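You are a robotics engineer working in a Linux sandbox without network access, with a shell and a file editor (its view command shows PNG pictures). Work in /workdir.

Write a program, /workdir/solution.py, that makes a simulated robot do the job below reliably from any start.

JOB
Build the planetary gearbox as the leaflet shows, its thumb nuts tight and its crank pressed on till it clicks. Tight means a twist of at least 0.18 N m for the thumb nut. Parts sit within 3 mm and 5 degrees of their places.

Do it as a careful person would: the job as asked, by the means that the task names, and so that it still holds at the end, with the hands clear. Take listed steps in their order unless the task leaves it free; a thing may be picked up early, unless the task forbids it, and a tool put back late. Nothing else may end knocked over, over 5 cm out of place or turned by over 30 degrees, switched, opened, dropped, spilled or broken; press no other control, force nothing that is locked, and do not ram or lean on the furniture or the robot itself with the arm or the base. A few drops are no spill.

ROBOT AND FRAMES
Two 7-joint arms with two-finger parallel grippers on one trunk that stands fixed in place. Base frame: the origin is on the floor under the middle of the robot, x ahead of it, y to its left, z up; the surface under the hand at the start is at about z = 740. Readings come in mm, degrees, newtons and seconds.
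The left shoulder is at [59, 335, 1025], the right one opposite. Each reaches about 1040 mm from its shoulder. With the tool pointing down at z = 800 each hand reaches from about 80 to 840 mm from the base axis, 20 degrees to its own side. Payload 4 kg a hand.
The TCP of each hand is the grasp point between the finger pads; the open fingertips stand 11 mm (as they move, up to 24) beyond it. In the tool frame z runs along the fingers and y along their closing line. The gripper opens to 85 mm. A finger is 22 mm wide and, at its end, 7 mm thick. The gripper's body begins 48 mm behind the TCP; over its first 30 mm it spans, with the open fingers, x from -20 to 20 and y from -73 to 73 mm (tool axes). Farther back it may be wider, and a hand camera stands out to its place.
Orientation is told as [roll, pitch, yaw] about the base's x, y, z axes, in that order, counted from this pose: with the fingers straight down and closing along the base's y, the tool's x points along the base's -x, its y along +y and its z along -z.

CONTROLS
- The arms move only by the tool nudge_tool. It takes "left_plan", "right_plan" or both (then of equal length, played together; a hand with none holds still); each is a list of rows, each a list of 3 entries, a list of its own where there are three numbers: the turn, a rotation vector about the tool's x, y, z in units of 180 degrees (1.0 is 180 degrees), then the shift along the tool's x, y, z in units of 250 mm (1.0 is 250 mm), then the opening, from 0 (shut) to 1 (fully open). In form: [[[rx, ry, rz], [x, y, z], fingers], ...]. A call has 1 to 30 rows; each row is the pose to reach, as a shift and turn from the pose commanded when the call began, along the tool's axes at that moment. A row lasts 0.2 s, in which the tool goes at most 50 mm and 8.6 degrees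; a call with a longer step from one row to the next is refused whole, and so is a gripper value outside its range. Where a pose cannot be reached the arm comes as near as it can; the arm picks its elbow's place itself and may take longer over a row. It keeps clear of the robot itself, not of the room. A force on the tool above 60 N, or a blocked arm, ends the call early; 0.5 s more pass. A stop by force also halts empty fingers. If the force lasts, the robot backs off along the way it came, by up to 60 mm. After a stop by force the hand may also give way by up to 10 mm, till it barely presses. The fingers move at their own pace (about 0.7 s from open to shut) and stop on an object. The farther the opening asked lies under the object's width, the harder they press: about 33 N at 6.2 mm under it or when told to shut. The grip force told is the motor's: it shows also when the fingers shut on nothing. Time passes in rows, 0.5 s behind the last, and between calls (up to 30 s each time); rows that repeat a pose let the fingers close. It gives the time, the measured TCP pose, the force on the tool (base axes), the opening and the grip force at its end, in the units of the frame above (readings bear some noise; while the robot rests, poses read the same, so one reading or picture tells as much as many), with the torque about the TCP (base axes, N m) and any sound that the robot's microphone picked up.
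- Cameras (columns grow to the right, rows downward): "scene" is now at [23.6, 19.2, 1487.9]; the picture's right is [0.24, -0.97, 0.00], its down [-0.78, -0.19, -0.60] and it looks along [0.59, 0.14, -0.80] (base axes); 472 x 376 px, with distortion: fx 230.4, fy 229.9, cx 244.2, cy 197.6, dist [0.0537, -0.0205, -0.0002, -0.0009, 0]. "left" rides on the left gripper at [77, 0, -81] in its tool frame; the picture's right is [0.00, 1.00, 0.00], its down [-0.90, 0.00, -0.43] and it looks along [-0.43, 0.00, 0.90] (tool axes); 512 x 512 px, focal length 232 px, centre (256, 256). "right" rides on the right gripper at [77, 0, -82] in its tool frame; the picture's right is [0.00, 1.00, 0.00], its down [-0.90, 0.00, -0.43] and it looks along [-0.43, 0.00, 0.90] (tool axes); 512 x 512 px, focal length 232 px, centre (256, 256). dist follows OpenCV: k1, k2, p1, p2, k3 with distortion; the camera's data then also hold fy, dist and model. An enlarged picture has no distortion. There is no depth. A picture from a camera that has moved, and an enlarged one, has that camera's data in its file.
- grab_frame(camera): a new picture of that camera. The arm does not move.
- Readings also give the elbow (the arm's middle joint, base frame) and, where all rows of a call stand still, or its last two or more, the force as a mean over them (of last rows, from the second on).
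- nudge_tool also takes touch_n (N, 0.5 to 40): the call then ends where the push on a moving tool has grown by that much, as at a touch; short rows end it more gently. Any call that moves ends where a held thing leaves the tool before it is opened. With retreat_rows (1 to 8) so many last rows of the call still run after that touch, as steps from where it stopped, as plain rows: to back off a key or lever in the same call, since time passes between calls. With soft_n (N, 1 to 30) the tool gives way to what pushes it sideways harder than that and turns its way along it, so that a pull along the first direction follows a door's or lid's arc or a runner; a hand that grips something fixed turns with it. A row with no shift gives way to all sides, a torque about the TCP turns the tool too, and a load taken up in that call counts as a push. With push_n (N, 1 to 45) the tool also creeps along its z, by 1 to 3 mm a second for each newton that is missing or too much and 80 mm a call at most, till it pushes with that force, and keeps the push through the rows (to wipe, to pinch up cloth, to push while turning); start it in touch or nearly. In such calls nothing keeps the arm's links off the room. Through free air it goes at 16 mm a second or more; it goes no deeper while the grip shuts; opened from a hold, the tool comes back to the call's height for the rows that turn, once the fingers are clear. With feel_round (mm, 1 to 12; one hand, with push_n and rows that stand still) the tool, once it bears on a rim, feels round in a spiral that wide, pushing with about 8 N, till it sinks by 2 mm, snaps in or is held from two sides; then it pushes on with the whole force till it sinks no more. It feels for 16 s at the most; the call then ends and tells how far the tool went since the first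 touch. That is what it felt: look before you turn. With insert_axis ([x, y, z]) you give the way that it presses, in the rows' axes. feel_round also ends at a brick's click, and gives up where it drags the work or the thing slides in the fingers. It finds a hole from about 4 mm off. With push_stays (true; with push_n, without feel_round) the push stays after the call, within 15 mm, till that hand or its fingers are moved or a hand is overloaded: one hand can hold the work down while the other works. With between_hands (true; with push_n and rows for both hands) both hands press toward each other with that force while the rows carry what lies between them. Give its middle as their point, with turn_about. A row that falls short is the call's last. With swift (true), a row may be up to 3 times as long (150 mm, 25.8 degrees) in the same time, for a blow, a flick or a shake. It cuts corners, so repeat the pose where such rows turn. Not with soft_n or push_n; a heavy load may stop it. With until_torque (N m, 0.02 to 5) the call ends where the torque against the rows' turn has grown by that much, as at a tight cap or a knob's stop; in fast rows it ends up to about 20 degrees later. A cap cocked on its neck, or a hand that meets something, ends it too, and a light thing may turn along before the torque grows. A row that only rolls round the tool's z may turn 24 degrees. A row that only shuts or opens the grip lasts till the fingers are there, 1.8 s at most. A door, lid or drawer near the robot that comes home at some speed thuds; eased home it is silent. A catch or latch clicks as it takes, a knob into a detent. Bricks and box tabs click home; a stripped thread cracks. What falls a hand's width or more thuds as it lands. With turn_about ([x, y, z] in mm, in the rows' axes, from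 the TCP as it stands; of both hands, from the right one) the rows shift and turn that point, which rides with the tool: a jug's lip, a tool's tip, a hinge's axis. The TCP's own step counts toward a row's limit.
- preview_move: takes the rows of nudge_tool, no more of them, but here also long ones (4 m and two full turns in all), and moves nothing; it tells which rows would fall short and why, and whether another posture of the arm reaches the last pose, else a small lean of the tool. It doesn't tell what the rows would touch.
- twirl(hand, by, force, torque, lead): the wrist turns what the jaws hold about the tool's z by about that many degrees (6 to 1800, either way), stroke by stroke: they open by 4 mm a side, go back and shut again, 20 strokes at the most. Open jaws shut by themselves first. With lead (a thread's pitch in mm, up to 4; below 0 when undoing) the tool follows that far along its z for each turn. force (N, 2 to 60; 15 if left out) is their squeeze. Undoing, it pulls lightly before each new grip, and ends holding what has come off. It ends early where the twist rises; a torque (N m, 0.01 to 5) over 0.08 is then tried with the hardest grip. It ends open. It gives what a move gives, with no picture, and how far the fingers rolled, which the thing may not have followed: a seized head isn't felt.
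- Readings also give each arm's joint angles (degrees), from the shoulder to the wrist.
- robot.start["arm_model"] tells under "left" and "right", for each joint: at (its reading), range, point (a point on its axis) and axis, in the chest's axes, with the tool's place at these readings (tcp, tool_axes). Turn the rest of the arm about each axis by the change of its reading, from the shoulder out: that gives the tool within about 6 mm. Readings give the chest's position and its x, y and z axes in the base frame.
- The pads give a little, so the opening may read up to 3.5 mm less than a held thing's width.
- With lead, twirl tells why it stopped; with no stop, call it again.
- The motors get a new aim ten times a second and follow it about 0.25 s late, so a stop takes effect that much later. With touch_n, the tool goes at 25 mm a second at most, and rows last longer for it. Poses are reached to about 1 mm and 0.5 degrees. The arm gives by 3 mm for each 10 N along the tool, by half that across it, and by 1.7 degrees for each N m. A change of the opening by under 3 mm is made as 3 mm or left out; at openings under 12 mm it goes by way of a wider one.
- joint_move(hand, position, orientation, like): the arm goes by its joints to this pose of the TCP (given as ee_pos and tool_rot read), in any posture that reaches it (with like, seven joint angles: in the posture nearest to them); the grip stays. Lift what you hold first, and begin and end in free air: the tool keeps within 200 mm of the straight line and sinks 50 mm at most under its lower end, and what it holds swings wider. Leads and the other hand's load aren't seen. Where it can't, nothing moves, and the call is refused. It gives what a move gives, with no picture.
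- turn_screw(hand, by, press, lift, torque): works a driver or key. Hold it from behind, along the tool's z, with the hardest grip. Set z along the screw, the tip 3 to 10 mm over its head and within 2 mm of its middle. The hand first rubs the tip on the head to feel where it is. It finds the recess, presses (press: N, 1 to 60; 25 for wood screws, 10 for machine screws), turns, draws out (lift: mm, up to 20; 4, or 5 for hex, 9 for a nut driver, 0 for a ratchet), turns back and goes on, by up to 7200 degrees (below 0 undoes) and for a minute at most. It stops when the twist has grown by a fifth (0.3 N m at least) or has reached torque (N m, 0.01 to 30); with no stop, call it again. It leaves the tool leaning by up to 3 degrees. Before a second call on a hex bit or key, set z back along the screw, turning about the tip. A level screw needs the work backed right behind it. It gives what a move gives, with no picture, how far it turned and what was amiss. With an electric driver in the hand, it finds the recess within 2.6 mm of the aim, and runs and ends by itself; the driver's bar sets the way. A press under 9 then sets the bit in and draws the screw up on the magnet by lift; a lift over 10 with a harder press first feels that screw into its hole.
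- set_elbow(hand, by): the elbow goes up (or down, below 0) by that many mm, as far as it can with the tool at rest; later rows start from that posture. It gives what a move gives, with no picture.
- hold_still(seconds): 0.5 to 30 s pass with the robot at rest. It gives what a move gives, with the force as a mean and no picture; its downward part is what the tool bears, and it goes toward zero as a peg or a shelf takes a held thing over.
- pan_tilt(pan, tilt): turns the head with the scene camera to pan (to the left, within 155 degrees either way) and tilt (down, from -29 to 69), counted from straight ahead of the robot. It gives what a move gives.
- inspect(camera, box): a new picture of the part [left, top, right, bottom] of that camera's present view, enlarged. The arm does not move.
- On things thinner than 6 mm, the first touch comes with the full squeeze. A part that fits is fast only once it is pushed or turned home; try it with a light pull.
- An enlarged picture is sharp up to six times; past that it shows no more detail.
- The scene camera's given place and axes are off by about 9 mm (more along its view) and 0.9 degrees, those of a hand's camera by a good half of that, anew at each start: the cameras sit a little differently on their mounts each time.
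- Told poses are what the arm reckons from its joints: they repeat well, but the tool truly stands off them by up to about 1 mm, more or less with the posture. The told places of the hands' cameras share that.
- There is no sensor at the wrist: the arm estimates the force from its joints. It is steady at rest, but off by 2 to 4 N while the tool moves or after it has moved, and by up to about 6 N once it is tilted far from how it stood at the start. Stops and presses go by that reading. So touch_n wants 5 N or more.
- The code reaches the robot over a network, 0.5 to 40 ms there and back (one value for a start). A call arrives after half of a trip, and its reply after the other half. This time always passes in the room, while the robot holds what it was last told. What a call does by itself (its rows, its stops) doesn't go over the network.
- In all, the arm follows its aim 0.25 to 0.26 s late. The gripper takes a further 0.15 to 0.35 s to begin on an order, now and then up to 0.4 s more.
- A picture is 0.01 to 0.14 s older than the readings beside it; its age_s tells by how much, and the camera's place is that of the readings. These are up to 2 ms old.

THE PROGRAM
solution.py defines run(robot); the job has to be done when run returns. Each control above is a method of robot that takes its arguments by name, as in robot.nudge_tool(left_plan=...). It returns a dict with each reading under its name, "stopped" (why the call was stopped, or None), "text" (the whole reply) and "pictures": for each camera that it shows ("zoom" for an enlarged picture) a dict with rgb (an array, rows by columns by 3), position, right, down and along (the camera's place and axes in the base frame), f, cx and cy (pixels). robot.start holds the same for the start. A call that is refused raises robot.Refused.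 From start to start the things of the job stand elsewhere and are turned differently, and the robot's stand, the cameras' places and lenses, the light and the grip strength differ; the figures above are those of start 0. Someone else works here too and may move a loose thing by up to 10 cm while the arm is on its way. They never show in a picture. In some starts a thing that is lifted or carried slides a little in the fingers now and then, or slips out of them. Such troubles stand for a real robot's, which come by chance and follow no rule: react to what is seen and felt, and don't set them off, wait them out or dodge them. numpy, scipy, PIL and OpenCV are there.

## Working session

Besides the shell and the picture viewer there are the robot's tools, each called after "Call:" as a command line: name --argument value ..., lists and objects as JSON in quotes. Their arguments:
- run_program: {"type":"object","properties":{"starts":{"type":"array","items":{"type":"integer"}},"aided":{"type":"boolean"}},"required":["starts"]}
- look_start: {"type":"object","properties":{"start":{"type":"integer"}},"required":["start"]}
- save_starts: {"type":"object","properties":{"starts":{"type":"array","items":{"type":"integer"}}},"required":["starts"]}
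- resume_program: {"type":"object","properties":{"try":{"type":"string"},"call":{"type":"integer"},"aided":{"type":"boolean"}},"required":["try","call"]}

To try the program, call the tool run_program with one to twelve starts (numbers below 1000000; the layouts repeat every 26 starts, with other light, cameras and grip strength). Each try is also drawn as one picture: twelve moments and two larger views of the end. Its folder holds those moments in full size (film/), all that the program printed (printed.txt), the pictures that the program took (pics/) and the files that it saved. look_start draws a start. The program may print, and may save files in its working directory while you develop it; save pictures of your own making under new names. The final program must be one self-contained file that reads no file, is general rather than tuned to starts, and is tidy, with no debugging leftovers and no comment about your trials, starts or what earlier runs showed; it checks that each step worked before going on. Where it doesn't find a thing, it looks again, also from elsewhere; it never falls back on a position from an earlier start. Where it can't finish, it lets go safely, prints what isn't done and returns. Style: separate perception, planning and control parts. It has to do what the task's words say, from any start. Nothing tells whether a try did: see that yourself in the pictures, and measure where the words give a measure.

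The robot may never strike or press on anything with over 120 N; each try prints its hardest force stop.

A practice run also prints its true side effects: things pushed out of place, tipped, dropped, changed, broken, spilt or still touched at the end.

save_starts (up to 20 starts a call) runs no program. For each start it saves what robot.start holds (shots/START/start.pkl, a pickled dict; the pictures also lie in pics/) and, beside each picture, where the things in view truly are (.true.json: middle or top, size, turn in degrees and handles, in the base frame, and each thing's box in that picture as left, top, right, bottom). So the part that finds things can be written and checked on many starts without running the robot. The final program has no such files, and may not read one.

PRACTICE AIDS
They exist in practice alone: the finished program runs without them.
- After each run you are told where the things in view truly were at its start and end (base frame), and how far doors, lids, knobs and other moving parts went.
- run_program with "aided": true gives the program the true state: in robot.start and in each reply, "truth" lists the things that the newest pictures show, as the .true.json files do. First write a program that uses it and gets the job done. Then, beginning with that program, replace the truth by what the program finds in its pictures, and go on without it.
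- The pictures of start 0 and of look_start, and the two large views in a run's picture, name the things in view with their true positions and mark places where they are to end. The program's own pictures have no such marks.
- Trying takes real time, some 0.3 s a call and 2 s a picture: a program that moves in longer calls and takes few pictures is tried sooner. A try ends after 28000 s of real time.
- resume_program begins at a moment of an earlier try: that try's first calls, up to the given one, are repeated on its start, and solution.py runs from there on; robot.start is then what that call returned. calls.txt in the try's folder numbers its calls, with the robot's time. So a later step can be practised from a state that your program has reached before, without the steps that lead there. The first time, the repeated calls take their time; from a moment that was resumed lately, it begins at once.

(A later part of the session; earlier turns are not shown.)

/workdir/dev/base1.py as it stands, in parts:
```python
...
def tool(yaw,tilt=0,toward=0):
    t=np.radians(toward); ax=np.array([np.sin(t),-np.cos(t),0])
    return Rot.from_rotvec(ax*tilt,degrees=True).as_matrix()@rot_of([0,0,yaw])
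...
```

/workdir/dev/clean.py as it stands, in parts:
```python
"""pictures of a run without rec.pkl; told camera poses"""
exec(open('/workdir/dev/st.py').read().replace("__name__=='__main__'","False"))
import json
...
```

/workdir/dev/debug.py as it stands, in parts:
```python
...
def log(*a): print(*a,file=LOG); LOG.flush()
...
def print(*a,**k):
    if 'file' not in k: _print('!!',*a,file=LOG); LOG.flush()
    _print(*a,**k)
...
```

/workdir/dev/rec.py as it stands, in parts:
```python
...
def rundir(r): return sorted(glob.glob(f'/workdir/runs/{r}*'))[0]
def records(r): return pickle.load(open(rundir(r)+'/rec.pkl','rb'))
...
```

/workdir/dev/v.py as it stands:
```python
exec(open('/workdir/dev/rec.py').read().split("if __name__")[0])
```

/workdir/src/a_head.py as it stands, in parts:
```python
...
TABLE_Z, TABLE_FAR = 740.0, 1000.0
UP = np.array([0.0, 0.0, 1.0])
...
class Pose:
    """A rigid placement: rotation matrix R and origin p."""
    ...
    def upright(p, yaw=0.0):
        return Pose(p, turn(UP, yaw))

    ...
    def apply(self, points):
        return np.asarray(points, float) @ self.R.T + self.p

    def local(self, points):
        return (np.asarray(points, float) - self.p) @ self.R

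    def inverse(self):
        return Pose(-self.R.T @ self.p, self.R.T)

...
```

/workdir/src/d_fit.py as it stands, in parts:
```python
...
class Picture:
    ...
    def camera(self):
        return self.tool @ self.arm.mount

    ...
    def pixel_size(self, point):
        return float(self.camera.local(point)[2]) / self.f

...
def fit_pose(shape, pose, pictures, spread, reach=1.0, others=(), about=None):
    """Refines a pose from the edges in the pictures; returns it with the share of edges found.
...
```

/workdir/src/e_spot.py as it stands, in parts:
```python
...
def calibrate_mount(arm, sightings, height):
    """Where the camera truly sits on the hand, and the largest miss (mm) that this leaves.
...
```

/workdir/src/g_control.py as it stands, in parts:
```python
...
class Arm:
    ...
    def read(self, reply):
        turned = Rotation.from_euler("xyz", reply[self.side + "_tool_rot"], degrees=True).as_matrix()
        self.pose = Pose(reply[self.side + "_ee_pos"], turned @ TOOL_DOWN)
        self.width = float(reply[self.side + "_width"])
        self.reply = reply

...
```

```bash
cd /workdir && cat dev/debug.py dev/st.py && grep -h "cal" runs/039*/log.txt runs/040*/log.txt | cut -c1-200 | head -60
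```

```text
# ---------------- dev only ----------------
import pickle, time, traceback
np.set_printoptions(precision=2, suppress=True, linewidth=170)
LOG=open('log.txt','w'); REC=[]
def log(*a): print(*a,file=LOG); LOG.flush()
def _pose(p): return f'{p.p.round(2)} yaw {p.yaw:.1f} lean {p.lean:.1f}'
def _wrap(obj,name,after):
    old=getattr(obj,name) if not isinstance(obj,dict) else obj[name]
    def new(*a,**k):
        r=old(*a,**k); after(r,*a,**k); return r
    if isinstance(obj,dict): obj[name]=new
    else: setattr(obj,name,new)
G=globals(); CALLS=[0]; STEP=['']
def _read(r,arm,reply):
    if reply.get('stopped') or 'sound' in reply.get('text','').lower():
        log('     stop',str(reply.get('stopped')).split(';')[0].replace('the force on the tool changed by as much as was asked','touch'),arm.pose.p,reply.get(arm.side+'_contact_force'),'w',arm.width,{k:v for k,v in reply.items() if 'sound' in k or 'heard' in k})
_wrap(Arm,'read',_read)
def _pic(p,arm,*a):
    p.number=len(REC)
    g=BUILDER[0].bench.gearbox
    REC.append(dict(step=STEP[0],side=arm.side,jpg=cv2.imencode('.png',p.rgb)[1],f=p.f,centre=p.centre,tool=(p.tool.p,p.tool.R),opening=p.opening,mount=(arm.mount.p,arm.mount.R),
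        load=arm.load and (arm.load.kind.name,arm.load.pose.p,arm.load.pose.R),clock=arm.reply['clock'],
        gearbox=g and (g.pose.p,g.pose.R,[(s.label,t.pose.p,t.pose.R) for s,t in g.fitted.items()]),fits=[]))
_wrap(Arm,'picture',_pic)
def _name(shape): return next((k.name for k in KINDS if k.shape is shape),'group')
QUIET=[0]
def _fit(r,shape,pose,pics,spread,*a,**k):
    if QUIET[0]: return
    REC[pics[0].number]['fits'].append((_name(shape),r[0].p,r[0].R,r[1]))
    log(f'   fit #{pics[0].number} {_name(shape)} {_pose(r[0])} sup {r[1]:.2f} d {(r[0].p-pose.p).round(2)} {rotation_vector(r[0].R@pose.R.T).round(1)}')
_wrap(G,'fit_pose',_fit)
_ti=Bench.take_in
def take_in(self,views):
    QUIET[0]=1; _ti(self,views); QUIET[0]=0
    log('  bench:','; '.join(f'{t.kind.name} {t.middle[0]:.0f},{t.middle[1]:.0f} l{t.pose.lean:.0f} r{t.rating:.2f}' for t in sorted(self.everything,key=lambda t:t.kind.name)))
Bench.take_in=take_in
_wrap(G,'calibrate_mount',lambda r,arm,s,h: log('  cal',arm.side,len(s),r[0].p-arm.mount.p,rotation_vector(arm.mount.R.T@r[0].R),'miss',round(r[1],2)))
def _before(cls,name,f):
    old=getattr(cls,name)
    def new(*a,**k): f(*a,**k); return old(*a,**k)
    setattr(cls,name,new)
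import zlib,base64
RESUME=None
def _lean(d): return {k:({c:{a:b for a,b in p.items() if a!='rgb'}|{'rgb':np.zeros(p['rgb'].shape,np.uint8)} for c,p in v.items()} if k=='pictures' else v) for k,v in d.items()}
def save_state(b):
    g=b.bench.gearbox
    st=dict(call=CALLS[0],start=_lean(b.robot.start),step=STEP[0],working=b.working.side,
      arms=[(a.mount.p,a.mount.R,a.opening,_lean(a.reply)) for a in b.arms],
      things=[(t.kind.name,t.pose.p,t.pose.R,t.rating) for t in b.bench.things],
      gearbox=(g.pose.p,g.pose.R,[(s.label,t.pose.p,t.pose.R) for s,t in g.fitted.items()]),map=(b.bench.obstacles.free_from,b.bench.obstacles.seen))
    open(f'state_{CALLS[0]}.pkz','wb').write(zlib.compress(pickle.dumps(st)))
def load_state(b,st):
    KN={k.name:k for k in KINDS}; SN={s.label:s for s in LEAFLET}
    for a,(p,R,o,r) in zip(b.arms,st['arms']): a.mount=Pose(p,R); a.opening=o; a.read(r)
    b.working=getattr(b,st['working'])
    b.bench.things=[Thing(KN[n],Pose(p,R),r) for n,p,R,r in st['things']]
    g=b.bench.gearbox=Gearbox(Pose(*st['gearbox'][:2]))
    for l,p,R in st['gearbox'][2]: g.put(SN[l],Pose(p,R))
    g.tightened={s for s in g.fitted if s.kind is NUT and s.label!=st['step']}
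    b.bench.obstacles.free_from,b.bench.obstacles.seen=st['map']
class Counting:
    def __init__(s,robot): s._r=robot; s.start=robot.start; s.Refused=robot.Refused; s.last=None
    def __getattr__(s,n):
        f=getattr(s._r,n)
        def call(**k):
            CALLS[0]+=1; s.last=f(**k)
            if n=='twirl' or 'feel_round' in k or 'push_n' in k or 'until_torque' in k or any('sound' in x or 'heard' in x for x in s.last):
                log('     >',n,{a:b for a,b in k.items() if 'plan' not in a},{a:b for a,b in s.last.items() if not a.startswith(('left_','right_','chest','head','text','pictures','truth','left j','right j'))},
                    s.last['left_ee_pos'],s.last['left_contact_force'],s.last['left_torque'],s.last['left_width'])
            return s.last
        return call
def _step(b,step,*a,**k):
    STEP[0]=step.label; log('STEP',step.label,'call',CALLS[0],'clock',b.left.reply['clock'],'cpu',round(time.process_time()))
    if not (b.left.load or b.right.load): save_state(b)
_before(Builder,'fit',_step)
_before(Builder,'take',lambda b,arm,t,g: log(f'  take {arm.side} {t.kind.name} {_pose(t.pose)} tilt {180-(t.pose@g.tool).lean:.0f} wrist',np.round(wrist_state(arm.shoulder,t.pose@g.tool))))
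_before(Builder,'set_down',lambda b,arm,p: log(f'  set down {_pose(p)} wrist',np.round(wrist_state(arm.shoulder,p@arm.load.pose.inverse()))))
_wrap(Arm,'set_fingers',lambda r,arm,o: log(f'     fingers {o:.0f} -> {arm.width} at {arm.pose.p} force',arm.reply[arm.side+'_contact_force']))
def _follow(r,arm,poses,**k):
    miss=arm.pose.p-poses[-1].p
    if np.linalg.norm(miss)>2.2 and not r and (k or len(poses)<4): log('     miss',miss,'rows',len(poses),k,'force',arm.reply[arm.side+'_contact_force'],'t',arm.reply['clock'])
    if not r and not k and not arm.is_at(poses[-1],7,3): log('     SHORT',miss,round(angle_between(arm.pose.R,poses[-1].R)),'rows',len(poses),'J',arm.reply[arm.side+'_joint angles'],'elbow',arm.reply[arm.side+'_elbow'],'wrist',np.round(wrist_state(arm.shoulder,poses[-1])),{a:b for a,b in arm.reply.items() if not a.startswith(('left_','right_','chest','head','text','pictures','truth','clock','stopped'))})
_wrap(Arm,'follow',_follow)
BUILDER=[None]
def _init(r,b,robot): BUILDER[0]=b; b.robot=robot
_wrap(Builder,'__init__',_init)
def _quiet(name,show):
    old=G[name]
    def new(kind,pose,*a,**k):
        q=QUIET[0]; QUIET[0]=1; r=old(kind,pose,*a,**k); QUIET[0]=q
        p=next(x for x in a if isinstance(x,Picture)); REC[p.number]['fits'].append((kind.name,r[0].p,r[0].R,r[1]))
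        log(f'   {show} #{p.number} {kind.name} sup {r[1]:.2f} d {(r[0].p-pose.p).round(2)} {rotation_vector(r[0].R@pose.R.T).round(1)}'); return r
    G[name]=new
_quiet('fit_held','held'); _quiet('fit_on_pin','onpin')
_wrap(Builder,'lower',lambda r,b,step,tool: log('   lowered',r,(b.left.pose.p-tool.p),b.left.reply['left_contact_force']))
_sf=StraySearch.find
def _find(s,*c):
    QUIET[0]=1; r=_sf(s,*c); QUIET[0]=0
    log('!! STRAY',s.kind.name,[p.number for p in s.pictures],r and _pose(r.pose))
    if r: REC[s.pictures[0].number]['fits'].append((s.kind.name,r.pose.p,r.pose.R,1))
    return r
StraySearch.find=_find
_print=print
def print(*a,**k):
    if 'file' not in k: _print('!!',*a,file=LOG); LOG.flush()
    _print(*a,**k)
_run=run
def run(robot):
    robot=Counting(robot)
    if RESUME:
        st=pickle.loads(zlib.decompress(base64.b64decode(RESUME))); robot.start=st['start']; CALLS[0]=st['call']
        Builder.survey=lambda b: load_state(b,st)
    try: _run(robot)
    except Exception: print(traceback.format_exc()[-1200:])
    finally:
        pickle.dump(REC,open('rec.pkl','wb')); log('END cpu',round(time.process_time())); LOG.close()
"""offline state loader"""
exec(open('/workdir/dev/v.py').read())
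import zlib,time
for f in sorted(glob.glob('/workdir/src/[g-z]*.py')): exec(open(f).read())
def state(run,call):
    st=pickle.loads(zlib.decompress(open(rundir(run)+f'/state_{call}.pkz','rb').read()))
    r=FakeArm(); r.start=st["start"]; r.Refused=KeyError; b=Builder(r)
    for a,(p,R,o,rep) in zip(b.arms,st['arms']): a.mount=Pose(p,R); a.opening=o; a.read(rep)
    b.bench.things=[Thing(KN[n],Pose(p,R),r) for n,p,R,r in st['things']]
    g=b.bench.gearbox=Gearbox(Pose(*st['gearbox'][:2]))
    for l,p,R in st['gearbox'][2]: g.put(SN[l],Pose(p,R))
    g.tightened={s for s in g.fitted if s.kind is NUT and s.label!=st['step']}
    b.bench.obstacles.free_from,b.bench.obstacles.seen=st['map']
    return b
  cal left 7 [-3.48  3.18 -4.99] [-0.24  0.38 -0.58] miss 0.3
  cal right 7 [1.54 0.53 8.37] [-0.52 -0.82  0.22] miss 0.48
STEP lower bearing call 89 clock 147.8 cpu 111
STEP carrier call 114 clock 257.2 cpu 118
STEP bush 1 call 136 clock 294.6 cpu 126
STEP bush 2 call 159 clock 331.7 cpu 134
STEP bush 3 call 180 clock 365.4 cpu 140
STEP planet gear 1 call 201 clock 401.5 cpu 148
STEP planet gear 1 call 217 clock 425.0 cpu 156
STEP planet gear 2 call 241 clock 480.7 cpu 165
STEP planet gear 3 call 285 clock 563.2 cpu 176
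STEP planet gear 3 call 301 clock 569.5 cpu 180
STEP planet gear 3 call 304 clock 569.5 cpu 182
STEP sun gear call 360 clock 712.8 cpu 200
STEP ring gear call 384 clock 758.3 cpu 215
STEP spacer 1 call 405 clock 801.2 cpu 229
STEP spacer 2 call 426 clock 847.8 cpu 249
STEP spacer 3 call 448 clock 889.8 cpu 262
STEP bridge call 469 clock 930.5 cpu 276
STEP bridge call 486 clock 966.8 cpu 280
STEP upper bearing call 507 clock 1003.8 cpu 299
STEP thumb nut 1 call 545 clock 1081.6 cpu 323
STEP thumb nut 2 call 572 clock 1314.2 cpu 344
STEP thumb nut 3 call 598 clock 1543.2 cpu 364
STEP crank call 641 clock 1813.4 cpu 386
  cal left 7 [ 1.44 -3.11 10.14] [-0.53 -0.57  0.32] miss 0.43
  cal right 7 [-3.06  3.33 11.96] [ 0.02  0.14 -0.05] miss 0.37
STEP lower bearing call 95 clock 145.5 cpu 77
STEP carrier call 120 clock 272.7 cpu 83
STEP bush 1 call 142 clock 306.8 cpu 91
STEP bush 2 call 163 clock 338.1 cpu 98
STEP bush 3 call 202 clock 411.0 cpu 107
STEP planet gear 1 call 242 clock 488.6 cpu 118
STEP planet gear 2 call 265 clock 525.5 cpu 126
STEP planet gear 3 call 287 clock 562.0 cpu 134
STEP sun gear call 328 clock 648.9 cpu 148
STEP ring gear call 365 clock 714.9 cpu 163
STEP spacer 1 call 391 clock 762.4 cpu 179
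STEP spacer 2 call 413 clock 806.7 cpu 192
STEP spacer 3 call 434 clock 843.2 cpu 204
STEP bridge call 474 clock 926.1 cpu 220
STEP upper bearing call 495 clock 964.6 cpu 237
STEP thumb nut 1 call 517 clock 1008.9 cpu 255
STEP thumb nut 2 call 562 clock 1280.8 cpu 280
STEP thumb nut 3 call 608 clock 1545.7 cpu 300
STEP crank call 654 clock 1820.0 cpu 321
  cal left 7 [ 0.04 12.36 -3.72] [-0.2   0.65  0.36] miss 0.34
  cal right 7 [ 6.75  6.45 -5.84] [-0.89 -0.44 -0.98] miss 0.47
STEP lower bearing call 89 clock 147.6 cpu 116
STEP lower bearing call 128 clock 302.9 cpu 158
STEP lower bearing call 177 clock 460.3 cpu 215
STEP lower bearing call 253 clock 655.6 cpu 316
STEP lower bearing call 288 clock 751.1 cpu 358
STEP lower bearing call 334 clock 899.5 cpu 411
STEP lower bearing call 445 clock 1199.2 cpu 527
STEP carrier call 484 clock 1290.7 cpu 537
STEP bush 1 call 506 clock 1327.8 cpu 546
STEP bush 1 call 519 clock 1350.9 cpu 557
STEP bush 2 call 540 clock 1395.4 cpu 566
STEP bush 3 call 562 clock 1430.8 cpu 574
```

```bash
cd /workdir && cat dev/v.py && for r in runs/039* runs/040* runs/037*; do echo $r; grep "  cal " $r/log.txt; done; sed -n 1,60p runs/040_start41/log.txt | cut -c1-180
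```

```text
exec(open('/workdir/dev/rec.py').read().split("if __name__")[0])
runs/039_start13
  cal left 7 [-3.48  3.18 -4.99] [-0.24  0.38 -0.58] miss 0.3
  cal right 7 [1.54 0.53 8.37] [-0.52 -0.82  0.22] miss 0.48
runs/039_start18
  cal left 7 [ 1.44 -3.11 10.14] [-0.53 -0.57  0.32] miss 0.43
  cal right 7 [-3.06  3.33 11.96] [ 0.02  0.14 -0.05] miss 0.37
runs/040_start39
  cal left 7 [ 0.04 12.36 -3.72] [-0.2   0.65  0.36] miss 0.34
  cal right 7 [ 6.75  6.45 -5.84] [-0.89 -0.44 -0.98] miss 0.47
runs/040_start40
  cal left 7 [-1.35 -6.87  2.88] [0.28 0.16 0.41] miss 0.4
  cal right 7 [-6.85  2.53 14.8 ] [ 0.13  0.07 -0.15] miss 0.57
runs/040_start41
  cal left 7 [-0.95 -6.14  3.09] [ 0.62 -0.11  0.7 ] miss 0.46
  cal right 7 [ -1.41   3.81 -11.76] [-0.05  0.03 -0.16] miss 0.3
runs/040_start42
  cal left 7 [ 1.05 -5.92 -0.76] [ 0.47  0.47 -0.64] miss 0.4
  cal right 7 [ 6.   -1.3  -2.05] [-0.43 -0.14 -0.21] miss 0.16
runs/040_start43
  cal left 7 [ 4.73 -1.31 -3.39] [-0.25  0.31  0.35] miss 0.63
  cal left 7 [ 6.49  0.23 -1.72] [-0.74 -0.18  0.43] miss 0.46
  cal right 7 [4.01 9.84 0.27] [-0.33  0.53  0.06] miss 0.86
  cal right 7 [ 4.99 12.84  1.8 ] [-0.63 -0.3   0.06] miss 0.87
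  cal right 7 [ 4.27 11.52  1.42] [-0.41  0.11 -0.12] miss 0.61
  cal right 7 [ 2.47 10.06  0.36] [ 0.12  0.46 -0.14] miss 0.92
  cal right 7 [ 4.5  12.03  1.01] [-0.51 -0.04  0.06] miss 0.49
runs/040_start45
  cal left 7 [-5.49 -2.18 -0.84] [-0.74  0.38  0.18] miss 0.63
  cal left 7 [-8.29 -1.95  0.12] [-0.13  0.3   0.09] miss 0.43
  cal right 7 [ 2.1  10.19  2.82] [-0.59 -1.38 -0.52] miss 0.36
runs/037_start53
  cal left 7 [ 3.33  1.26 -4.62] [0.1  0.37 0.31] miss 0.42
  cal right 7 [0.63 2.97 5.78] [-0.5  -0.08 -0.03] miss 0.17
runs/037_start55
  cal left 7 [ 1.78 -4.02 -8.02] [-0.28  0.37  0.01] miss 0.22
  cal right 7 [ 9.67  0.38 -6.03] [-0.18  0.21  0.12] miss 0.25
runs/037_start56
  cal left 7 [-1.66 -1.72  0.8 ] [ 0.26 -0.1   0.46] miss 0.26
  cal right 7 [1.38 1.95 0.33] [-0.3  -0.02  0.01] miss 0.13
runs/037_start61
  cal left 7 [ 7.9  -3.95 -6.  ] [-0.41  0.5  -0.28] miss 0.52
  cal right 7 [-5.48 -1.26 -0.88] [ 0.46 -0.66  0.63] miss 0.17
runs/037_start63
  cal left 7 [ 4.99 -0.45 -5.92] [-0.44 -0.12  0.08] miss 0.23
  cal right 7 [-1.69 -3.58 -4.75] [-0.18  0.36  0.55] miss 0.18
runs/037_start64
  cal left 7 [-1.93  4.36 -0.48] [ 0.41 -0.09  0.23] miss 0.19
  cal right 7 [ 4.8  -2.83  3.  ] [-0.66  0.02 -0.39] miss 0.26
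  bench: bearing 726,-165 l0 r0.66; bearing 612,-253 l0 r0.60; bridge 669,225 l0 r0.86; bush 495,-88 l0 r0.77; bush 468,26 l0 r0.74; bush 458,18 l0 r0.74; bush 731,-67 l0 r0.69; bu
   fit #9 bush [455.83  20.19 740.  ] yaw 0.0 lean 0.0 sup 0.67 d [0.12 0.12 0.  ] [0. 0. 0.]
   fit #9 bush [455.8   20.22 738.24] yaw 0.0 lean 0.0 sup 0.69 d [-0.03  0.03 -1.76] [0. 0. 0.]
   fit #9 bush [456.18  19.67 749.  ] yaw 0.0 lean 0.0 sup 0.43 d [ 0.43 -0.42  0.  ] [0. 0. 0.]
   fit #9 bush [455.8   20.22 738.4 ] yaw 0.0 lean 0.0 sup 0.69 d [ -0.38   0.55 -10.6 ] [0. 0. 0.]
   fit #9 bush [455.58  20.11 731.  ] yaw 0.0 lean 0.0 sup 0.54 d [-0.09  0.04  0.  ] [0. 0. 0.]
   fit #9 bush [455.8   20.22 738.24] yaw 0.0 lean 0.0 sup 0.69 d [0.23 0.11 7.24] [0. 0. 0.]
   fit #9 bush [455.2   19.84 758.  ] yaw 0.0 lean 0.0 sup 0.38 d [ 0.21 -0.26  0.  ] [0. 0. 0.]
   fit #9 bush [455.81  20.21 738.53] yaw 0.0 lean 0.0 sup 0.70 d [  0.61   0.37 -19.47] [0. 0. 0.]
   fit #10 bush [452.57  21.   740.  ] yaw 0.0 lean 0.0 sup 0.72 d [-0.33  0.13  0.  ] [0. 0. 0.]
   fit #10 bush [453.59  20.17 741.7 ] yaw 0.0 lean 0.0 sup 0.74 d [ 1.01 -0.84  1.7 ] [0. 0. 0.]
   fit #11 bush [454.18  23.25 740.  ] yaw 0.0 lean 0.0 sup 0.76 d [-0.33 -0.03  0.  ] [0. 0. 0.]
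   fit #11 bush [454.2   23.26 739.95] yaw 0.0 lean 0.0 sup 0.76 d [ 0.02  0.02 -0.05] [0. 0. 0.]
   fit #12 bush [457.3   30.77 740.  ] yaw 0.0 lean 0.0 sup 0.68 d [ 0.4  -0.11  0.  ] [0. 0. 0.]
   fit #12 bush [457.31  30.75 740.05] yaw 0.0 lean 0.0 sup 0.69 d [ 0.   -0.02  0.05] [0. 0. 0.]
   fit #12 bush [457.65  27.04 748.4 ] yaw 0.0 lean 0.0 sup 0.45 d [-0.65  0.13  0.  ] [0. 0. 0.]
   fit #12 bush [457.33  30.63 740.32] yaw 0.0 lean 0.0 sup 0.69 d [-0.32  3.59 -8.08] [0. 0. 0.]
   fit #12 bush [456.86  34.78 731.6 ] yaw 0.0 lean 0.0 sup 0.46 d [-0.25  0.74  0.  ] [0. 0. 0.]
   fit #12 bush [457.28  30.86 739.77] yaw 0.0 lean 0.0 sup 0.68 d [ 0.42 -3.91  8.18] [0. 0. 0.]
   fit #12 bush [458.97  24.14 756.81] yaw 0.0 lean 0.0 sup 0.34 d [0.08 0.4  0.  ] [0. 0. 0.]
   fit #12 bush [457.34  30.54 740.54] yaw 0.0 lean 0.0 sup 0.70 d [ -1.64   6.4  -16.26] [0. 0. 0.]
   fit #13 bush [460.29  32.25 740.  ] yaw 0.0 lean 0.0 sup 0.66 d [0.58 0.17 0.  ] [0. 0. 0.]
   fit #13 bush [458.71  31.29 742.47] yaw 0.0 lean 0.0 sup 0.72 d [-1.57 -0.96  2.47] [0. 0. 0.]
   fit #14 bush [464.09  21.29 740.  ] yaw 0.0 lean 0.0 sup 0.66 d [0.39 0.02 0.  ] [0. 0. 0.]
   fit #14 bush [463.98  21.29 739.64] yaw 0.0 lean 0.0 sup 0.65 d [-0.11 -0.   -0.36] [0. 0. 0.]
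   fit #14 bush [467.02  21.57 748.4 ] yaw 0.0 lean 0.0 sup 0.44 d [0.09 0.56 0.  ] [0. 0. 0.]
   fit #14 bush [464.05  21.29 739.86] yaw 0.0 lean 0.0 sup 0.65 d [-2.97 -0.28 -8.54] [0. 0. 0.]
   fit #14 bush [460.98  21.1  731.6 ] yaw 0.0 lean 0.0 sup 0.44 d [-0.7  -0.03  0.  ] [0. 0. 0.]
   fit #14 bush [463.88  21.29 739.32] yaw 0.0 lean 0.0 sup 0.64 d [2.9  0.18 7.72] [0. 0. 0.]
   fit #14 bush [469.34  20.58 756.8 ] yaw 0.0 lean 0.0 sup 0.34 d [-0.82 -0.58  0.  ] [0. 0. 0.]
   fit #14 bush [464.08  21.29 739.93] yaw 0.0 lean 0.0 sup 0.65 d [ -5.25   0.71 -16.87] [0. 0. 0.]
   fit #14 bush [459.1   20.83 723.2 ] yaw 0.0 lean 0.0 sup 0.36 d [-0.16 -0.16  0.  ] [0. 0. 0.]
   fit #14 bush [463.85  21.29 739.21] yaw 0.0 lean 0.0 sup 0.65 d [ 4.75  0.46 16.01] [0. 0. 0.]
   fit #15 bush [465.98  18.91 740.  ] yaw 0.0 lean 0.0 sup 0.72 d [0.28 0.04 0.  ] [0. 0. 0.]
   fit #15 bush [466.18  20.09 741.78] yaw 0.0 lean 0.0 sup 0.76 d [0.2  1.18 1.78] [0. 0. 0.]
  cal left 7 [-0.95 -6.14  3.09] [ 0.62 -0.11  0.7 ] miss 0.46
   fit #16 planet gear [ 477.01 -304.76  740.  ] yaw -10.2 lean 0.0 sup 0.32 d [ 0.   -0.42  0.  ] [ 0.   0.  -0.1]
   fit #16 planet gear [ 477.27 -304.44  728.  ] yaw -10.0 lean 0.0 sup 0.71 d [  0.26   0.32 -12.  ] [0.  0.  0.2]
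   fit #17 planet gear [ 485.26 -303.64  740.  ] yaw -8.1 lean 0.0 sup 0.36 d [-0.55 -0.49  0.  ] [0.  0.  1.9]
   fit #17 planet gear [ 477.17 -303.95  727.98] yaw -10.0 lean 0.0 sup 0.72 d [ -8.1   -0.31 -12.02] [ 0.   0.  -1.9]
   fit #18 planet gear [ 479.02 -307.97  740.  ] yaw -10.7 lean 0.0 sup 0.45 d [0.81 0.37 0.  ] [ 0.   0.  -0.7]
   fit #18 planet gear [ 477.94 -304.39  728.62] yaw -10.0 lean 0.0 sup 0.69 d [ -1.08   3.58 -11.38] [0.  0.  0.7]
   fit #18 planet gear [ 479.79 -310.64  748.48] yaw -13.0 lean 0.0 sup 0.35 d [0.28 0.28 0.  ] [ 0.   0.  -2.9]
   fit #18 planet gear [ 477.95 -304.41  728.7 ] yaw -10.0 lean 0.0 sup 0.70 d [ -1.84   6.23 -19.78] [0. 0. 3.]
   fit #18 planet gear [ 478.11 -305.3   731.52] yaw -10.0 lean 0.0 sup 0.67 d [0.4  0.06 0.  ] [0.  0.  0.1]
   fit #18 planet gear [ 477.94 -304.35  728.52] yaw -10.0 lean 0.0 sup 0.69 d [-0.17  0.95 -3.  ] [ 0.  0. -0.]
   fit #18 planet gear [ 481.27 -313.65  756.95] yaw -8.4 lean 0.0 sup 0.28 d [0.45 0.26 0.  ] [ 0.   0.  -1.4]
   fit #18 planet gear [ 479.78 -308.98  742.69] yaw -8.1 lean 0.0 sup 0.35 d [ -1.49   4.67 -14.26] [0.  0.  0.3]
   fit #18 planet gear [ 477.51 -302.59  723.05] yaw -10.0 lean 0.0 sup 0.57 d [ 0.3  -0.21  0.  ] [0. 0. 0.]
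   fit #18 planet gear [ 477.93 -304.32  728.4 ] yaw -10.0 lean 0.0 sup 0.69 d [ 0.42 -1.73  5.35] [0. 0. 0.]
   fit #19 planet gear [ 482.45 -311.88  740.  ] yaw -10.8 lean 0.0 sup 0.35 d [-0.56  0.46  0.  ] [ 0.   0.  -0.7]
   fit #19 planet gear [ 478.92 -310.57  728.4 ] yaw -10.0 lean 0.0 sup 0.72 d [ -3.53   1.31 -11.6 ] [0.  0.  0.7]
   fit #20 planet gear [ 475.84 -316.78  740.  ] yaw -7.1 lean 0.0 sup 0.33 d [0.42 0.36 0.  ] [ 0.   0.  -0.1]
   fit #20 planet gear [ 479.01 -310.97  728.5 ] yaw -10.0 lean 0.0 sup 0.71 d [  3.18   5.81 -11.5 ] [ 0.   0.  -2.8]
   fit #21 planet gear [ 475.19 -305.59  740.  ] yaw -9.8 lean 0.0 sup 0.36 d [ 0.18 -0.45  0.  ] [0.  0.  0.3]
   fit #21 planet gear [ 471.66 -308.25  728.74] yaw -10.0 lean 0.0 sup 0.71 d [ -3.54  -2.66 -11.26] [ 0.   0.  -0.2]
   fit #22 planet gear [ 469.17 -301.31  740.  ] yaw -8.7 lean 0.0 sup 0.33 d [ 0.16 -0.16  0.  ] [0.  0.  1.3]
   fit #22 planet gear [ 471.59 -308.66  728.5 ] yaw -10.1 lean 0.0 sup 0.70 d [  2.42  -7.35 -11.5 ] [ 0.   0.  -1.3]
  cal right 7 [ -1.41   3.81 -11.76] [-0.05  0.03 -0.16] miss 0.3
  bench: bearing 722,-167 l0 r0.72; bearing 604,-259 l0 r0.62; bridge 674,229 l0 r0.85; bush 488,-94 l0 r0.80; bush 460,24 l0 r0.77; bush 726,-67 l0 r0.74; carrier 658,388 l0 r0.67
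```

```bash
cd /workdir && ls /tmp/src_run036; grep -n "def sight_top" -A16 /tmp/solution_038.py; grep -n "def calibrate" -A24 /tmp/solution_038.py | head -80
```

```text
a_head.py
b_solids.py
c_kit.py
d_fit.py
e_spot.py
e_stray.py
f_plan.py
g_control.py
h_job.py
1074:def calibrate_mount(arm, sightings, height):
1075-    """Where the camera truly sits on the hand, and the largest miss (mm) that this leaves.
1076-
1077-    sightings pairs tool poses with where the camera saw one fixed point, which is at the given height.
1078-    """
1079-    told = arm.mount
1080-
1081-    def mount_for(x):
1082-        return told @ Pose(x[:3], Rotation.from_rotvec(x[3:6], degrees=True).as_matrix())
1083-
1084-    def misses(x):
1085-        for tool, seen in sightings:
1086-            miss = (tool @ mount_for(x)).local([x[6], x[7], height]) - seen
1087-            ray = seen / np.linalg.norm(seen)
1088-            yield miss - 0.93 * ray * (miss @ ray)
1089-
1090-    start = np.r_[np.zeros(6), np.mean([(tool @ told).apply(seen) for tool, seen in sightings], axis=0)[:2]]
1091-    best = optimize.least_squares(lambda x: np.r_[np.ravel(list(misses(x))) / 0.12, x[:3] / 5, x[3:6] / 0.8], start).x
1092-    return mount_for(best), float(np.linalg.norm(list(misses(best)), axis=1).max())
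1093-
1094-
1095-# ======================================================================================
1096-# Perception: a part that has fallen on or against the gearbox, and may lie there any way
1097-# ======================================================================================
1098-
--
1976:    def calibrate(self, arm):
1977-        """Finds where the camera sits on the hand, by seeing one part from many sides."""
1978-        for thing, tools in itertools.islice(plan_calibration(self.bench, arm), 5):
1979-            sightings = []
1980-            for tool in tools:
1981-                self.travel(arm, tool)
1982-                picture = arm.picture_of(thing.points, 16)
1983-                pose, _ = settle(thing.kind, thing.pose, picture, 14, turns=4)
1984-                spread = (2, 2, 8, 0, 0, 3 if thing.kind.period else 0)
1985-                pose, support = fit_pose(thing.kind.shape, pose, [picture], spread, 2.0)
1986-                if support > 0.55:
1987-                    sightings.append((arm.pose, picture.camera.local(pose.apply(UP * thing.kind.height))))
1988-            if len(sightings) >= 6:
1989-                mount, miss = calibrate_mount(arm, sightings, TABLE_Z + thing.kind.height)
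1990-                if miss < 0.6:
1991-                    arm.mount = mount
1992-                    return
1993-        raise Unfinished(f"the {arm.side} camera could not be checked against a part")
1994-
1995-    def survey(self):
1996-        for arm in self.arms:
1997-            arm.take_usual_posture()
1998-        views = self.look_over(STATIONS)
1999-        self.bench.take_in(views)
2000-        for arm in self.arms:
```

```bash
cd /workdir && cat dev/rec.py | head -40; cat dev/x_roll.py; grep -n "cal right" -B12 runs/040_start43/log.txt | cut -c1-170 | head -40
```

```text
import sys,glob,pickle
for f in sorted(glob.glob('/workdir/src/[a-f]*.py')): exec(open(f).read())
np.set_printoptions(precision=2,suppress=True,linewidth=170)
KN={k.name:k for k in KINDS}; SN={s.label:s for s in LEAFLET}
class FakeArm: pass
def rundir(r): return sorted(glob.glob(f'/workdir/runs/{r}*'))[0]
def records(r): return pickle.load(open(rundir(r)+'/rec.pkl','rb'))
def pic(d,mount=None):
    a=FakeArm(); a.mount=Pose(*(mount or d['mount'])); a.side=d['side']
    return Picture(dict(rgb=cv2.imdecode(d['jpg'],1),f=d['f'],cx=d['centre'][0]+.5,cy=d['centre'][1]+.5),a,Pose(*d['tool']),d['opening'])
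def gearbox(d):
    g=Gearbox(Pose(*d['gearbox'][:2]))
    for l,p,R in d['gearbox'][2]: g.fitted[SN[l]]=Thing(SN[l].kind,Pose(p,R))
    g.kind=g.as_kind(); return g
def draw(p,solids,size=512,others=()):
    im=cv2.resize(p.rgb[:,:,::-1],(size,size),interpolation=cv2.INTER_CUBIC); s=size/512
    for (sh,po),col in zip(solids,[(0,255,0),(255,0,255),(0,255,255)]*9):
        for u,v in (Trace(sh,po,p,others).pixels+.5)*s-.5: cv2.circle(im,(int(u*16),int(v*16)),9,col,-1,cv2.LINE_AA,4)
    return im
def sheet(ims,cols):
    while len(ims)%cols: ims.append(ims[0]*0)
    cv2.imwrite('/workdir/pics/sheet.png',np.vstack([np.hstack(ims[i:i+cols]) for i in range(0,len(ims),cols)]))
def numbers(t):
    out=[]
    for a in t.split(','):
        b=a.split('-'); out+=range(int(b[0]),int(b[-1])+1)
    return out
if __name__=='__main__':
    R=records(sys.argv[1]); ims=[]; size=int(sys.argv[4]) if len(sys.argv)>4 else 400
    for i in numbers(sys.argv[2]):
        if i>=len(R): break
        d=R[i]; last={}
        for n,p,M,s in d['fits']:
            if n!='group' or n not in last: last[n]=Pose(p,M)
        so=[(gearbox(d).kind.shape if n=='group' else KN[n].shape,po) for n,po in last.items()] if len(sys.argv)<6 else []
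        im=draw(pic(d),so,size); cv2.putText(im,f"{i} {d['step']}",(4,16),0,.55,(0,255,255),1); ims.append(im)
    sheet(ims,int(sys.argv[3]) if len(sys.argv)>3 else 4)
# drops parts tilted and moving somewhere on the way to the gearbox; also adds a camera error
_aim=Builder.aim; DROPPED=set(); RNG=[None]; P_DROP={'bearing':1.0}; SEED=0
def aim(b,step,patient):
    rng=RNG[0]; arm=b.left; g=b.bench.gearbox
    if step not in DROPPED:
        DROPPED.add(step)
        if rng.random()<P_DROP.get(step.kind.name,0.25):
            for _ in range(200):
                s=arm.pose.p+(g.middle-arm.pose.p)*rng.uniform(0,0.8)+rng.normal(0,30,3); s[2]=arm.pose.p[2]+12
                out=bearing_of(s-arm.shoulder); tilt=rng.uniform(30,62)
                R=attitude(out+rng.uniform(-40,40),tilt_toward(out+rng.uniform(-80,80),tilt)); d=heading(rng.uniform(0,360)); speed=18
                a=Pose(s-d*speed*4.5,R); e=a.shifted(d*speed*7)
                if reaches(arm,a) and reaches(arm,e) and b.bench.room_for_hand([a,e],40)>6 and s[0]>420: break
            else: return _aim(b,step,patient)
            b.travel(arm,a)
            rows=[[[0,0,0],((a.R.T@(d*speed*(i+1)))/250).tolist(),0.0 if i<3 else (arm.held_width+14)/85] for i in range(7)]
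            arm.call('nudge_tool',left_plan=rows); arm.set_fingers(0.0)
            log('!! DROP',step.label,s.round(),round(tilt)); b.check_hold(arm)
    return _aim(b,step,patient)
Builder.aim=aim
_sv=Builder.survey
def survey(b):
    rng=RNG[0]=np.random.default_rng(int(abs(b.robot.start['left_ee_pos'][0])*10)+SEED)
    for arm in b.arms:
        arm.mount=arm.mount@Pose(rng.normal(0,1,3)*[5,5,7],Rotation.from_rotvec(rng.normal(0,0.4,3),degrees=True).as_matrix())
    _sv(b)
Builder.survey=survey
90-   fit #28 planet gear [ 475.85 -166.92  723.19] yaw -16.0 lean 0.0 sup 0.29 d [-0.28 -0.44  0.  ] [ 0.   0.  -0.6]
91-   fit #28 planet gear [ 479.97 -159.19  740.58] yaw -15.7 lean 0.0 sup 0.68 d [ 4.12  7.73 17.39] [0.  0.  0.3]
92-   fit #29 planet gear [ 479.87 -159.77  740.  ] yaw -15.8 lean 0.0 sup 0.66 d [-0.18 -0.31  0.  ] [ 0.   0.  -0.3]
93-   fit #29 planet gear [ 479.89 -159.78  739.98] yaw -15.8 lean 0.0 sup 0.66 d [ 0.01 -0.02 -0.02] [ 0.  0. -0.]
94-   fit #29 planet gear [ 476.64 -155.3   747.49] yaw -14.8 lean 0.0 sup 0.36 d [ 0.77 -0.31  0.  ] [0.  0.  0.7]
95-   fit #29 planet gear [ 479.82 -159.71  740.1 ] yaw -15.8 lean 0.0 sup 0.66 d [ 3.18 -4.41 -7.39] [ 0.  0. -1.]
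96-   fit #29 planet gear [ 484.27 -163.99  732.51] yaw -15.2 lean 0.0 sup 0.38 d [0.84 0.33 0.  ] [0.  0.  0.3]
97-   fit #29 planet gear [ 479.96 -159.87  739.83] yaw -15.8 lean 0.0 sup 0.66 d [-4.31  4.12  7.32] [ 0.   0.  -0.6]
98-   fit #29 planet gear [ 473.02 -150.46  754.97] yaw -13.4 lean 0.0 sup 0.26 d [-0.28  0.46  0.  ] [0. 0. 2.]
99-   fit #29 planet gear [ 479.75 -159.62  740.25] yaw -15.8 lean 0.0 sup 0.66 d [  6.72  -9.16 -14.72] [ 0.   0.  -2.4]
100-   fit #29 planet gear [ 486.78 -169.57  725.03] yaw -15.8 lean 0.0 sup 0.31 d [ 0.37 -0.78  0.  ] [ 0.   0.  -0.4]
101-   fit #29 planet gear [ 480.03 -159.95  739.69] yaw -15.8 lean 0.0 sup 0.65 d [-6.75  9.63 14.67] [0. 0. 0.]
102:  cal right 7 [4.01 9.84 0.27] [-0.33  0.53  0.06] miss 0.86
--
121-   fit #34 bush [427.99 -26.16 747.49] yaw 0.0 lean 0.0 sup 0.41 d [-0.57 -0.25  0.  ] [0. 0. 0.]
122-   fit #34 bush [427.3  -20.03 738.76] yaw 0.0 lean 0.0 sup 0.66 d [-0.68  6.13 -8.73] [0. 0. 0.]
123-   fit #34 bush [426.59 -15.32 732.51] yaw 0.0 lean 0.0 sup 0.55 d [-0.12  0.16  0.  ] [0. 0. 0.]
124-   fit #34 bush [427.12 -18.89 737.08] yaw 0.0 lean 0.0 sup 0.68 d [ 0.53 -3.56  4.57] [0. 0. 0.]
125-   fit #34 bush [428.44 -30.64 754.98] yaw 0.0 lean 0.0 sup 0.32 d [-0.64  0.49  0.  ] [0. 0. 0.]
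126-   fit #34 bush [427.45 -20.89 739.97] yaw 0.0 lean 0.0 sup 0.64 d [ -0.99   9.75 -15.01] [0. 0. 0.]
127-   fit #34 bush [426.35 -11.73 725.02] yaw 0.0 lean 0.0 sup 0.40 d [ 0.56 -0.66  0.  ] [0. 0. 0.]
128-   fit #34 bush [427.06 -18.47 736.47] yaw 0.0 lean 0.0 sup 0.68 d [ 0.71 -6.74 11.45] [0. 0. 0.]
129-   fit #35 bush [414.56 -39.79 740.  ] yaw 0.0 lean 0.0 sup 0.74 d [ 0.12 -0.29  0.  ] [0. 0. 0.]
130-   fit #35 bush [414.5  -40.13 739.24] yaw 0.0 lean 0.0 sup 0.74 d [-0.05 -0.34 -0.76] [0. 0. 0.]
131-   fit #36 bush [414.83 -39.77 740.  ] yaw 0.0 lean 0.0 sup 0.76 d [ 0.4  -0.27  0.  ] [0. 0. 0.]
132-   fit #36 bush [415.35 -40.08 739.17] yaw 0.0 lean 0.0 sup 0.76 d [ 0.52 -0.31 -0.83] [0. 0. 0.]
133:  cal right 7 [ 4.99 12.84  1.8 ] [-0.63 -0.3   0.06] miss 0.87
--
146-   fit #41 bush [427.84 -25.68 747.48] yaw 0.0 lean 0.0 sup 0.39 d [ 0.07 -0.39  0.  ] [0. 0. 0.]
147-   fit #41 bush [427.05 -20.   738.52] yaw 0.0 lean 0.0 sup 0.67 d [-0.8   5.69 -8.95] [0. 0. 0.]
148-   fit #41 bush [426.32 -16.28 732.52] yaw 0.0 lean 0.0 sup 0.53 d [-0.21  0.21  0.  ] [0. 0. 0.]
149-   fit #41 bush [426.87 -19.16 737.13] yaw 0.0 lean 0.0 sup 0.69 d [ 0.55 -2.88  4.61] [0. 0. 0.]
150-   fit #41 bush [428.53 -30.29 754.96] yaw 0.0 lean 0.0 sup 0.31 d [-0.66  0.6   0.  ] [0. 0. 0.]
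151-   fit #41 bush [427.12 -20.38 739.15] yaw 0.0 lean 0.0 sup 0.66 d [ -1.42   9.92 -15.81] [0. 0. 0.]
152-   fit #41 bush [425.93 -12.53 725.04] yaw 0.0 lean 0.0 sup 0.40 d [ 0.41 -0.44  0.  ] [0. 0. 0.]
153-   fit #41 bush [426.81 -18.85 736.61] yaw 0.0 lean 0.0 sup 0.69 d [ 0.88 -6.31 11.57] [0. 0. 0.]
154-   fit #42 bush [414.74 -39.86 740.  ] yaw 0.0 lean 0.0 sup 0.72 d [ 0.39 -0.17  0.  ] [0. 0. 0.]
155-   fit #42 bush [414.71 -40.22 739.3 ] yaw 0.0 lean 0.0 sup 0.72 d [-0.03 -0.36 -0.7 ] [0. 0. 0.]
156-   fit #43 bush [415.29 -39.54 740.  ] yaw 0.0 lean 0.0 sup 0.73 d [ 0.14 -0.24  0.  ] [0. 0. 0.]
157-   fit #43 bush [416.42 -40.29 738.3 ] yaw 0.0 lean 0.0 sup 0.74 d [ 1.13 -0.75 -1.7 ] [0. 0. 0.]
```

```bash
cd /workdir && cat > dev/t_cal.py <<'EOF'
exec(open('/workdir/dev/st.py').read().replace("__name__=='__main__'","False"))
import re as _re
def groups(run):
    R=records(run); log=open(rundir(run)+'/log.txt').read().split('\n'); cur=[]
    for l in log:
        m=_re.match(r'   fit #(\d+) ',l)
        if m and int(m[1]) not in cur: cur.append(int(m[1]))
        if l.startswith('  cal '): yield [R[i] for i in cur[-7:]], l; cur=[]
        if l.startswith('STEP'): break
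def res(arm,sightings,height,mount):
    p=np.mean([(t@mount).apply(s) for t,s in sightings],axis=0)
    return np.array([(t@mount).apply(s)-np.r_[p[:2],height] for t,s in sightings])
for run in sys.argv[1:]:
  for ds,l in groups(run):
    ps=[pic(d) for d in ds]; arm=ps[0].arm
    for p in ps: p.arm=arm
    best=[max(d['fits'],key=lambda f:f[3]) for d in ds]; kind=KN[best[0][0]]; h=TABLE_Z+kind.height
    S=[(p.tool,p.camera.local(Pose(f[1],f[2]).apply(UP*kind.height))) for p,f in zip(ps,best)]
    told=arm.mount; mount,miss=calibrate_mount(arm,S,h); out=[round(miss,2)]
    for it in range(2):
        cams=[p.tool@arm.mount for p in ps]
        poses=[(p.tool@mount)@(c.inverse()@Pose(f[1],f[2])) for p,c,f in zip(ps,cams,best)]
        mid=np.mean([q.p for q in poses],axis=0); mid[2]=TABLE_Z
        arm.mount=mount; S=[]; best=[]
        for p,q in zip(ps,poses):
            q,s=fit_pose(kind.shape,Pose.upright(mid,q.yaw),[p],(2,2,0,0,0,3 if kind.period else 0),1.5); best.append((kind.name,q.p,q.R,s))
            S.append((p.tool,p.camera.local(q.apply(UP*kind.height))))
        mount,miss=calibrate_mount(arm,S,h); out.append(round(miss,2))
    print(run,l[2:12],l[-9:],kind.name,out,(mount.p-told.p).round(1),'px',round(ps[0].pixel_size(mid),3),np.round([b[3] for b in best],2))
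    print('    ',res(arm,S,h,mount)[:,:2].round(2).tolist())
EOF
OMP_NUM_THREADS=1 timeout 500 python3 -u dev/t_cal.py 040_start43 040_start45 040_start40 039_start13 039_start18 037_start53 037_start61
```

```text
040_start43 cal left 7 miss 0.63 planet gear [0.2, 0.19, 0.19] [ 5.  -0.3 -2.7] px 0.194 [0.71 0.73 0.72 0.75 0.69 0.73 0.7 ]
     [[-0.05, -0.0], [-0.08, -0.09], [0.02, -0.04], [-0.03, -0.11], [0.19, 0.11], [0.04, -0.01], [-0.09, 0.14]]
040_start43 cal left 7 miss 0.46 bush [0.25, 0.18, 0.18] [ 5.2  0.4 -2.2] px 0.153 [0.74 0.73 0.78 0.82 0.74 0.74 0.76]
     [[0.04, 0.16], [-0.16, -0.1], [0.05, -0.0], [-0.08, 0.02], [0.08, -0.08], [0.19, -0.02], [-0.11, 0.02]]
040_start43 cal right  miss 0.86 planet gear [0.19, 0.19, 0.19] [ 3.5 10.7  0.4] px 0.193 [0.7  0.67 0.64 0.68 0.69 0.68 0.66]
     [[0.12, 0.12], [-0.04, 0.03], [0.02, 0.03], [-0.0, 0.05], [-0.19, -0.06], [0.15, 0.01], [-0.06, -0.18]]
040_start43 cal right  miss 0.87 bush [0.53, 0.14, 0.13] [ 4.3 11.8  1.3] px 0.152 [0.59 0.74 0.59 0.65 0.64 0.71 0.74]
     [[0.05, 0.02], [-0.01, -0.02], [0.0, 0.02], [0.01, -0.06], [-0.06, 0.1], [0.12, 0.03], [-0.11, -0.08]]
040_start43 cal right  miss 0.61 bush [0.57, 0.15, 0.15] [ 4.2 11.3  1.4] px 0.156 [0.59 0.72 0.58 0.65 0.6  0.7  0.71]
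     [[0.06, 0.04], [-0.14, 0.03], [0.03, 0.02], [0.04, 0.07], [-0.09, -0.11], [0.02, -0.05], [0.07, 0.01]]
040_start43 cal right  miss 0.92 bearing [0.24, 0.25, 0.25] [ 4.1 11.4  0.7] px 0.175 [0.68 0.88 0.71 0.71 0.8  0.8  0.91]
     [[0.11, -0.07], [-0.03, -0.09], [0.07, -0.03], [0.23, 0.1], [-0.15, 0.13], [-0.13, -0.08], [-0.1, 0.04]]
040_start43 cal right  miss 0.49 planet gear [0.23, 0.21, 0.21] [ 3.8 11.1  0.5] px 0.192 [0.67 0.66 0.67 0.7  0.7  0.68 0.66]
     [[-0.04, 0.12], [-0.19, -0.16], [0.02, 0.08], [0.04, 0.01], [0.02, -0.19], [0.11, 0.19], [0.04, -0.05]]
040_start45 cal left 7 miss 0.63 spacer [0.11, 0.1, 0.1] [-6.6 -1.8 -0.3] px 0.147 [0.88 0.83 0.79 0.87 0.85 0.85 0.85]
     [[-0.02, 0.06], [0.0, 0.12], [0.03, -0.03], [-0.07, -0.07], [-0.04, 0.02], [0.08, -0.03], [0.01, -0.06]]
040_start45 cal left 7 miss 0.43 spacer [0.15, 0.14, 0.14] [-7.1 -2.  -0.2] px 0.147 [0.96 0.81 0.77 0.86 0.86 0.83 0.85]
     [[0.05, 0.04], [0.02, -0.13], [-0.03, 0.04], [0.0, 0.15], [0.01, -0.1], [-0.03, 0.02], [-0.02, -0.01]]
040_start45 cal right  miss 0.36 planet gear [0.26, 0.25, 0.25] [1.3 9.8 2.4] px 0.188 [0.8  0.71 0.72 0.77 0.72 0.74 0.71]
     [[-0.05, 0.16], [-0.13, -0.25], [0.03, 0.07], [-0.01, 0.01], [0.09, -0.12], [0.14, 0.19], [-0.06, -0.06]]
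040_start40 cal left 7  miss 0.4 bearing [0.4, 0.4, 0.4] [-2.2 -6.3  3.4] px 0.173 [0.74 0.89 0.75 0.79 0.89 0.86 0.87]
     [[-0.22, 0.01], [-0.04, -0.19], [0.02, -0.07], [-0.09, -0.21], [0.41, 0.18], [-0.03, 0.05], [-0.06, 0.23]]
040_start40 cal right  miss 0.57 planet gear [0.19, 0.19, 0.19] [-7.2  2.2 14.3] px 0.176 [0.79 0.69 0.72 0.74 0.73 0.71 0.7 ]
     [[0.03, 0.04], [-0.1, 0.09], [-0.03, 0.04], [-0.07, -0.09], [-0.03, -0.07], [0.18, 0.06], [0.01, -0.07]]
039_start13 cal left 7  miss 0.3 bush [0.23, 0.22, 0.22] [-4.2  3.1 -4.7] px 0.158 [0.77 0.73 0.74 0.82 0.74 0.78 0.78]
     [[-0.13, -0.09], [0.03, 0.22], [0.0, -0.03], [-0.02, -0.14], [0.02, 0.03], [-0.09, -0.01], [0.19, 0.03]]
039_start13 cal right  miss 0.48 planet gear [0.23, 0.2, 0.2] [2.6 0.6 8.3] px 0.184 [0.78 0.71 0.75 0.75 0.72 0.73 0.71]
     [[-0.17, 0.09], [0.02, -0.12], [-0.01, 0.03], [-0.07, 0.0], [0.15, -0.14], [-0.04, 0.16], [0.12, -0.01]]
039_start18 cal left 7 miss 0.43 bearing [0.14, 0.14, 0.14] [ 0.4 -3.5 10.4] px 0.162 [0.8  0.88 0.78 0.81 0.9  0.86 0.9 ]
     [[0.12, -0.08], [-0.04, 0.07], [-0.01, 0.02], [0.05, 0.05], [-0.1, -0.02], [0.01, -0.08], [-0.02, 0.04]]
039_start18 cal right  miss 0.37 planet gear [0.13, 0.13, 0.13] [-3.3  3.2 12.2] px 0.18 [0.78 0.72 0.72 0.76 0.74 0.73 0.7 ]
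     [[-0.01, 0.02], [-0.15, -0.04], [0.04, 0.05], [0.07, -0.03], [-0.04, -0.07], [0.07, 0.08], [0.03, -0.01]]
037_start53 cal left 7 miss 0.42 bearing [0.42, 0.42, 0.42] [ 3.3  1.2 -4.6] px 0.134 [0.87 0.89 0.82 0.87 0.9  0.85 0.86]
     [[-0.01, -0.01], [-0.48, 0.02], [0.11, -0.08], [0.14, -0.26], [0.12, 0.03], [0.15, 0.04], [-0.02, 0.26]]
037_start53 cal right  miss 0.17 planet gear [0.17, 0.18, 0.18] [0.7 3.  5.7] px 0.138 [0.86 0.71 0.69 0.74 0.72 0.76 0.7 ]
     [[0.1, -0.04], [0.16, 0.02], [-0.09, -0.01], [-0.16, 0.09], [0.09, 0.01], [0.01, -0.14], [-0.11, 0.07]]
037_start61 cal left 7 miss 0.52 planet gear [0.52, 0.52, 0.52] [ 8.  -4.  -6.1] px 0.149 [0.82 0.65 0.66 0.71 0.66 0.75 0.67]
     [[0.04, -0.1], [-0.38, -0.09], [-0.01, -0.13], [0.4, -0.36], [0.06, 0.25], [-0.06, 0.31], [-0.05, 0.12]]
037_start61 cal right  miss 0.17 planet gear [0.17, 0.17, 0.17] [-5.5 -1.2 -0.9] px 0.142 [0.8  0.65 0.62 0.71 0.66 0.7  0.66]
     [[0.05, 0.14], [0.02, 0.07], [-0.06, 0.04], [-0.13, 0.05], [-0.07, -0.17], [0.13, 0.05], [0.06, -0.17]]
```

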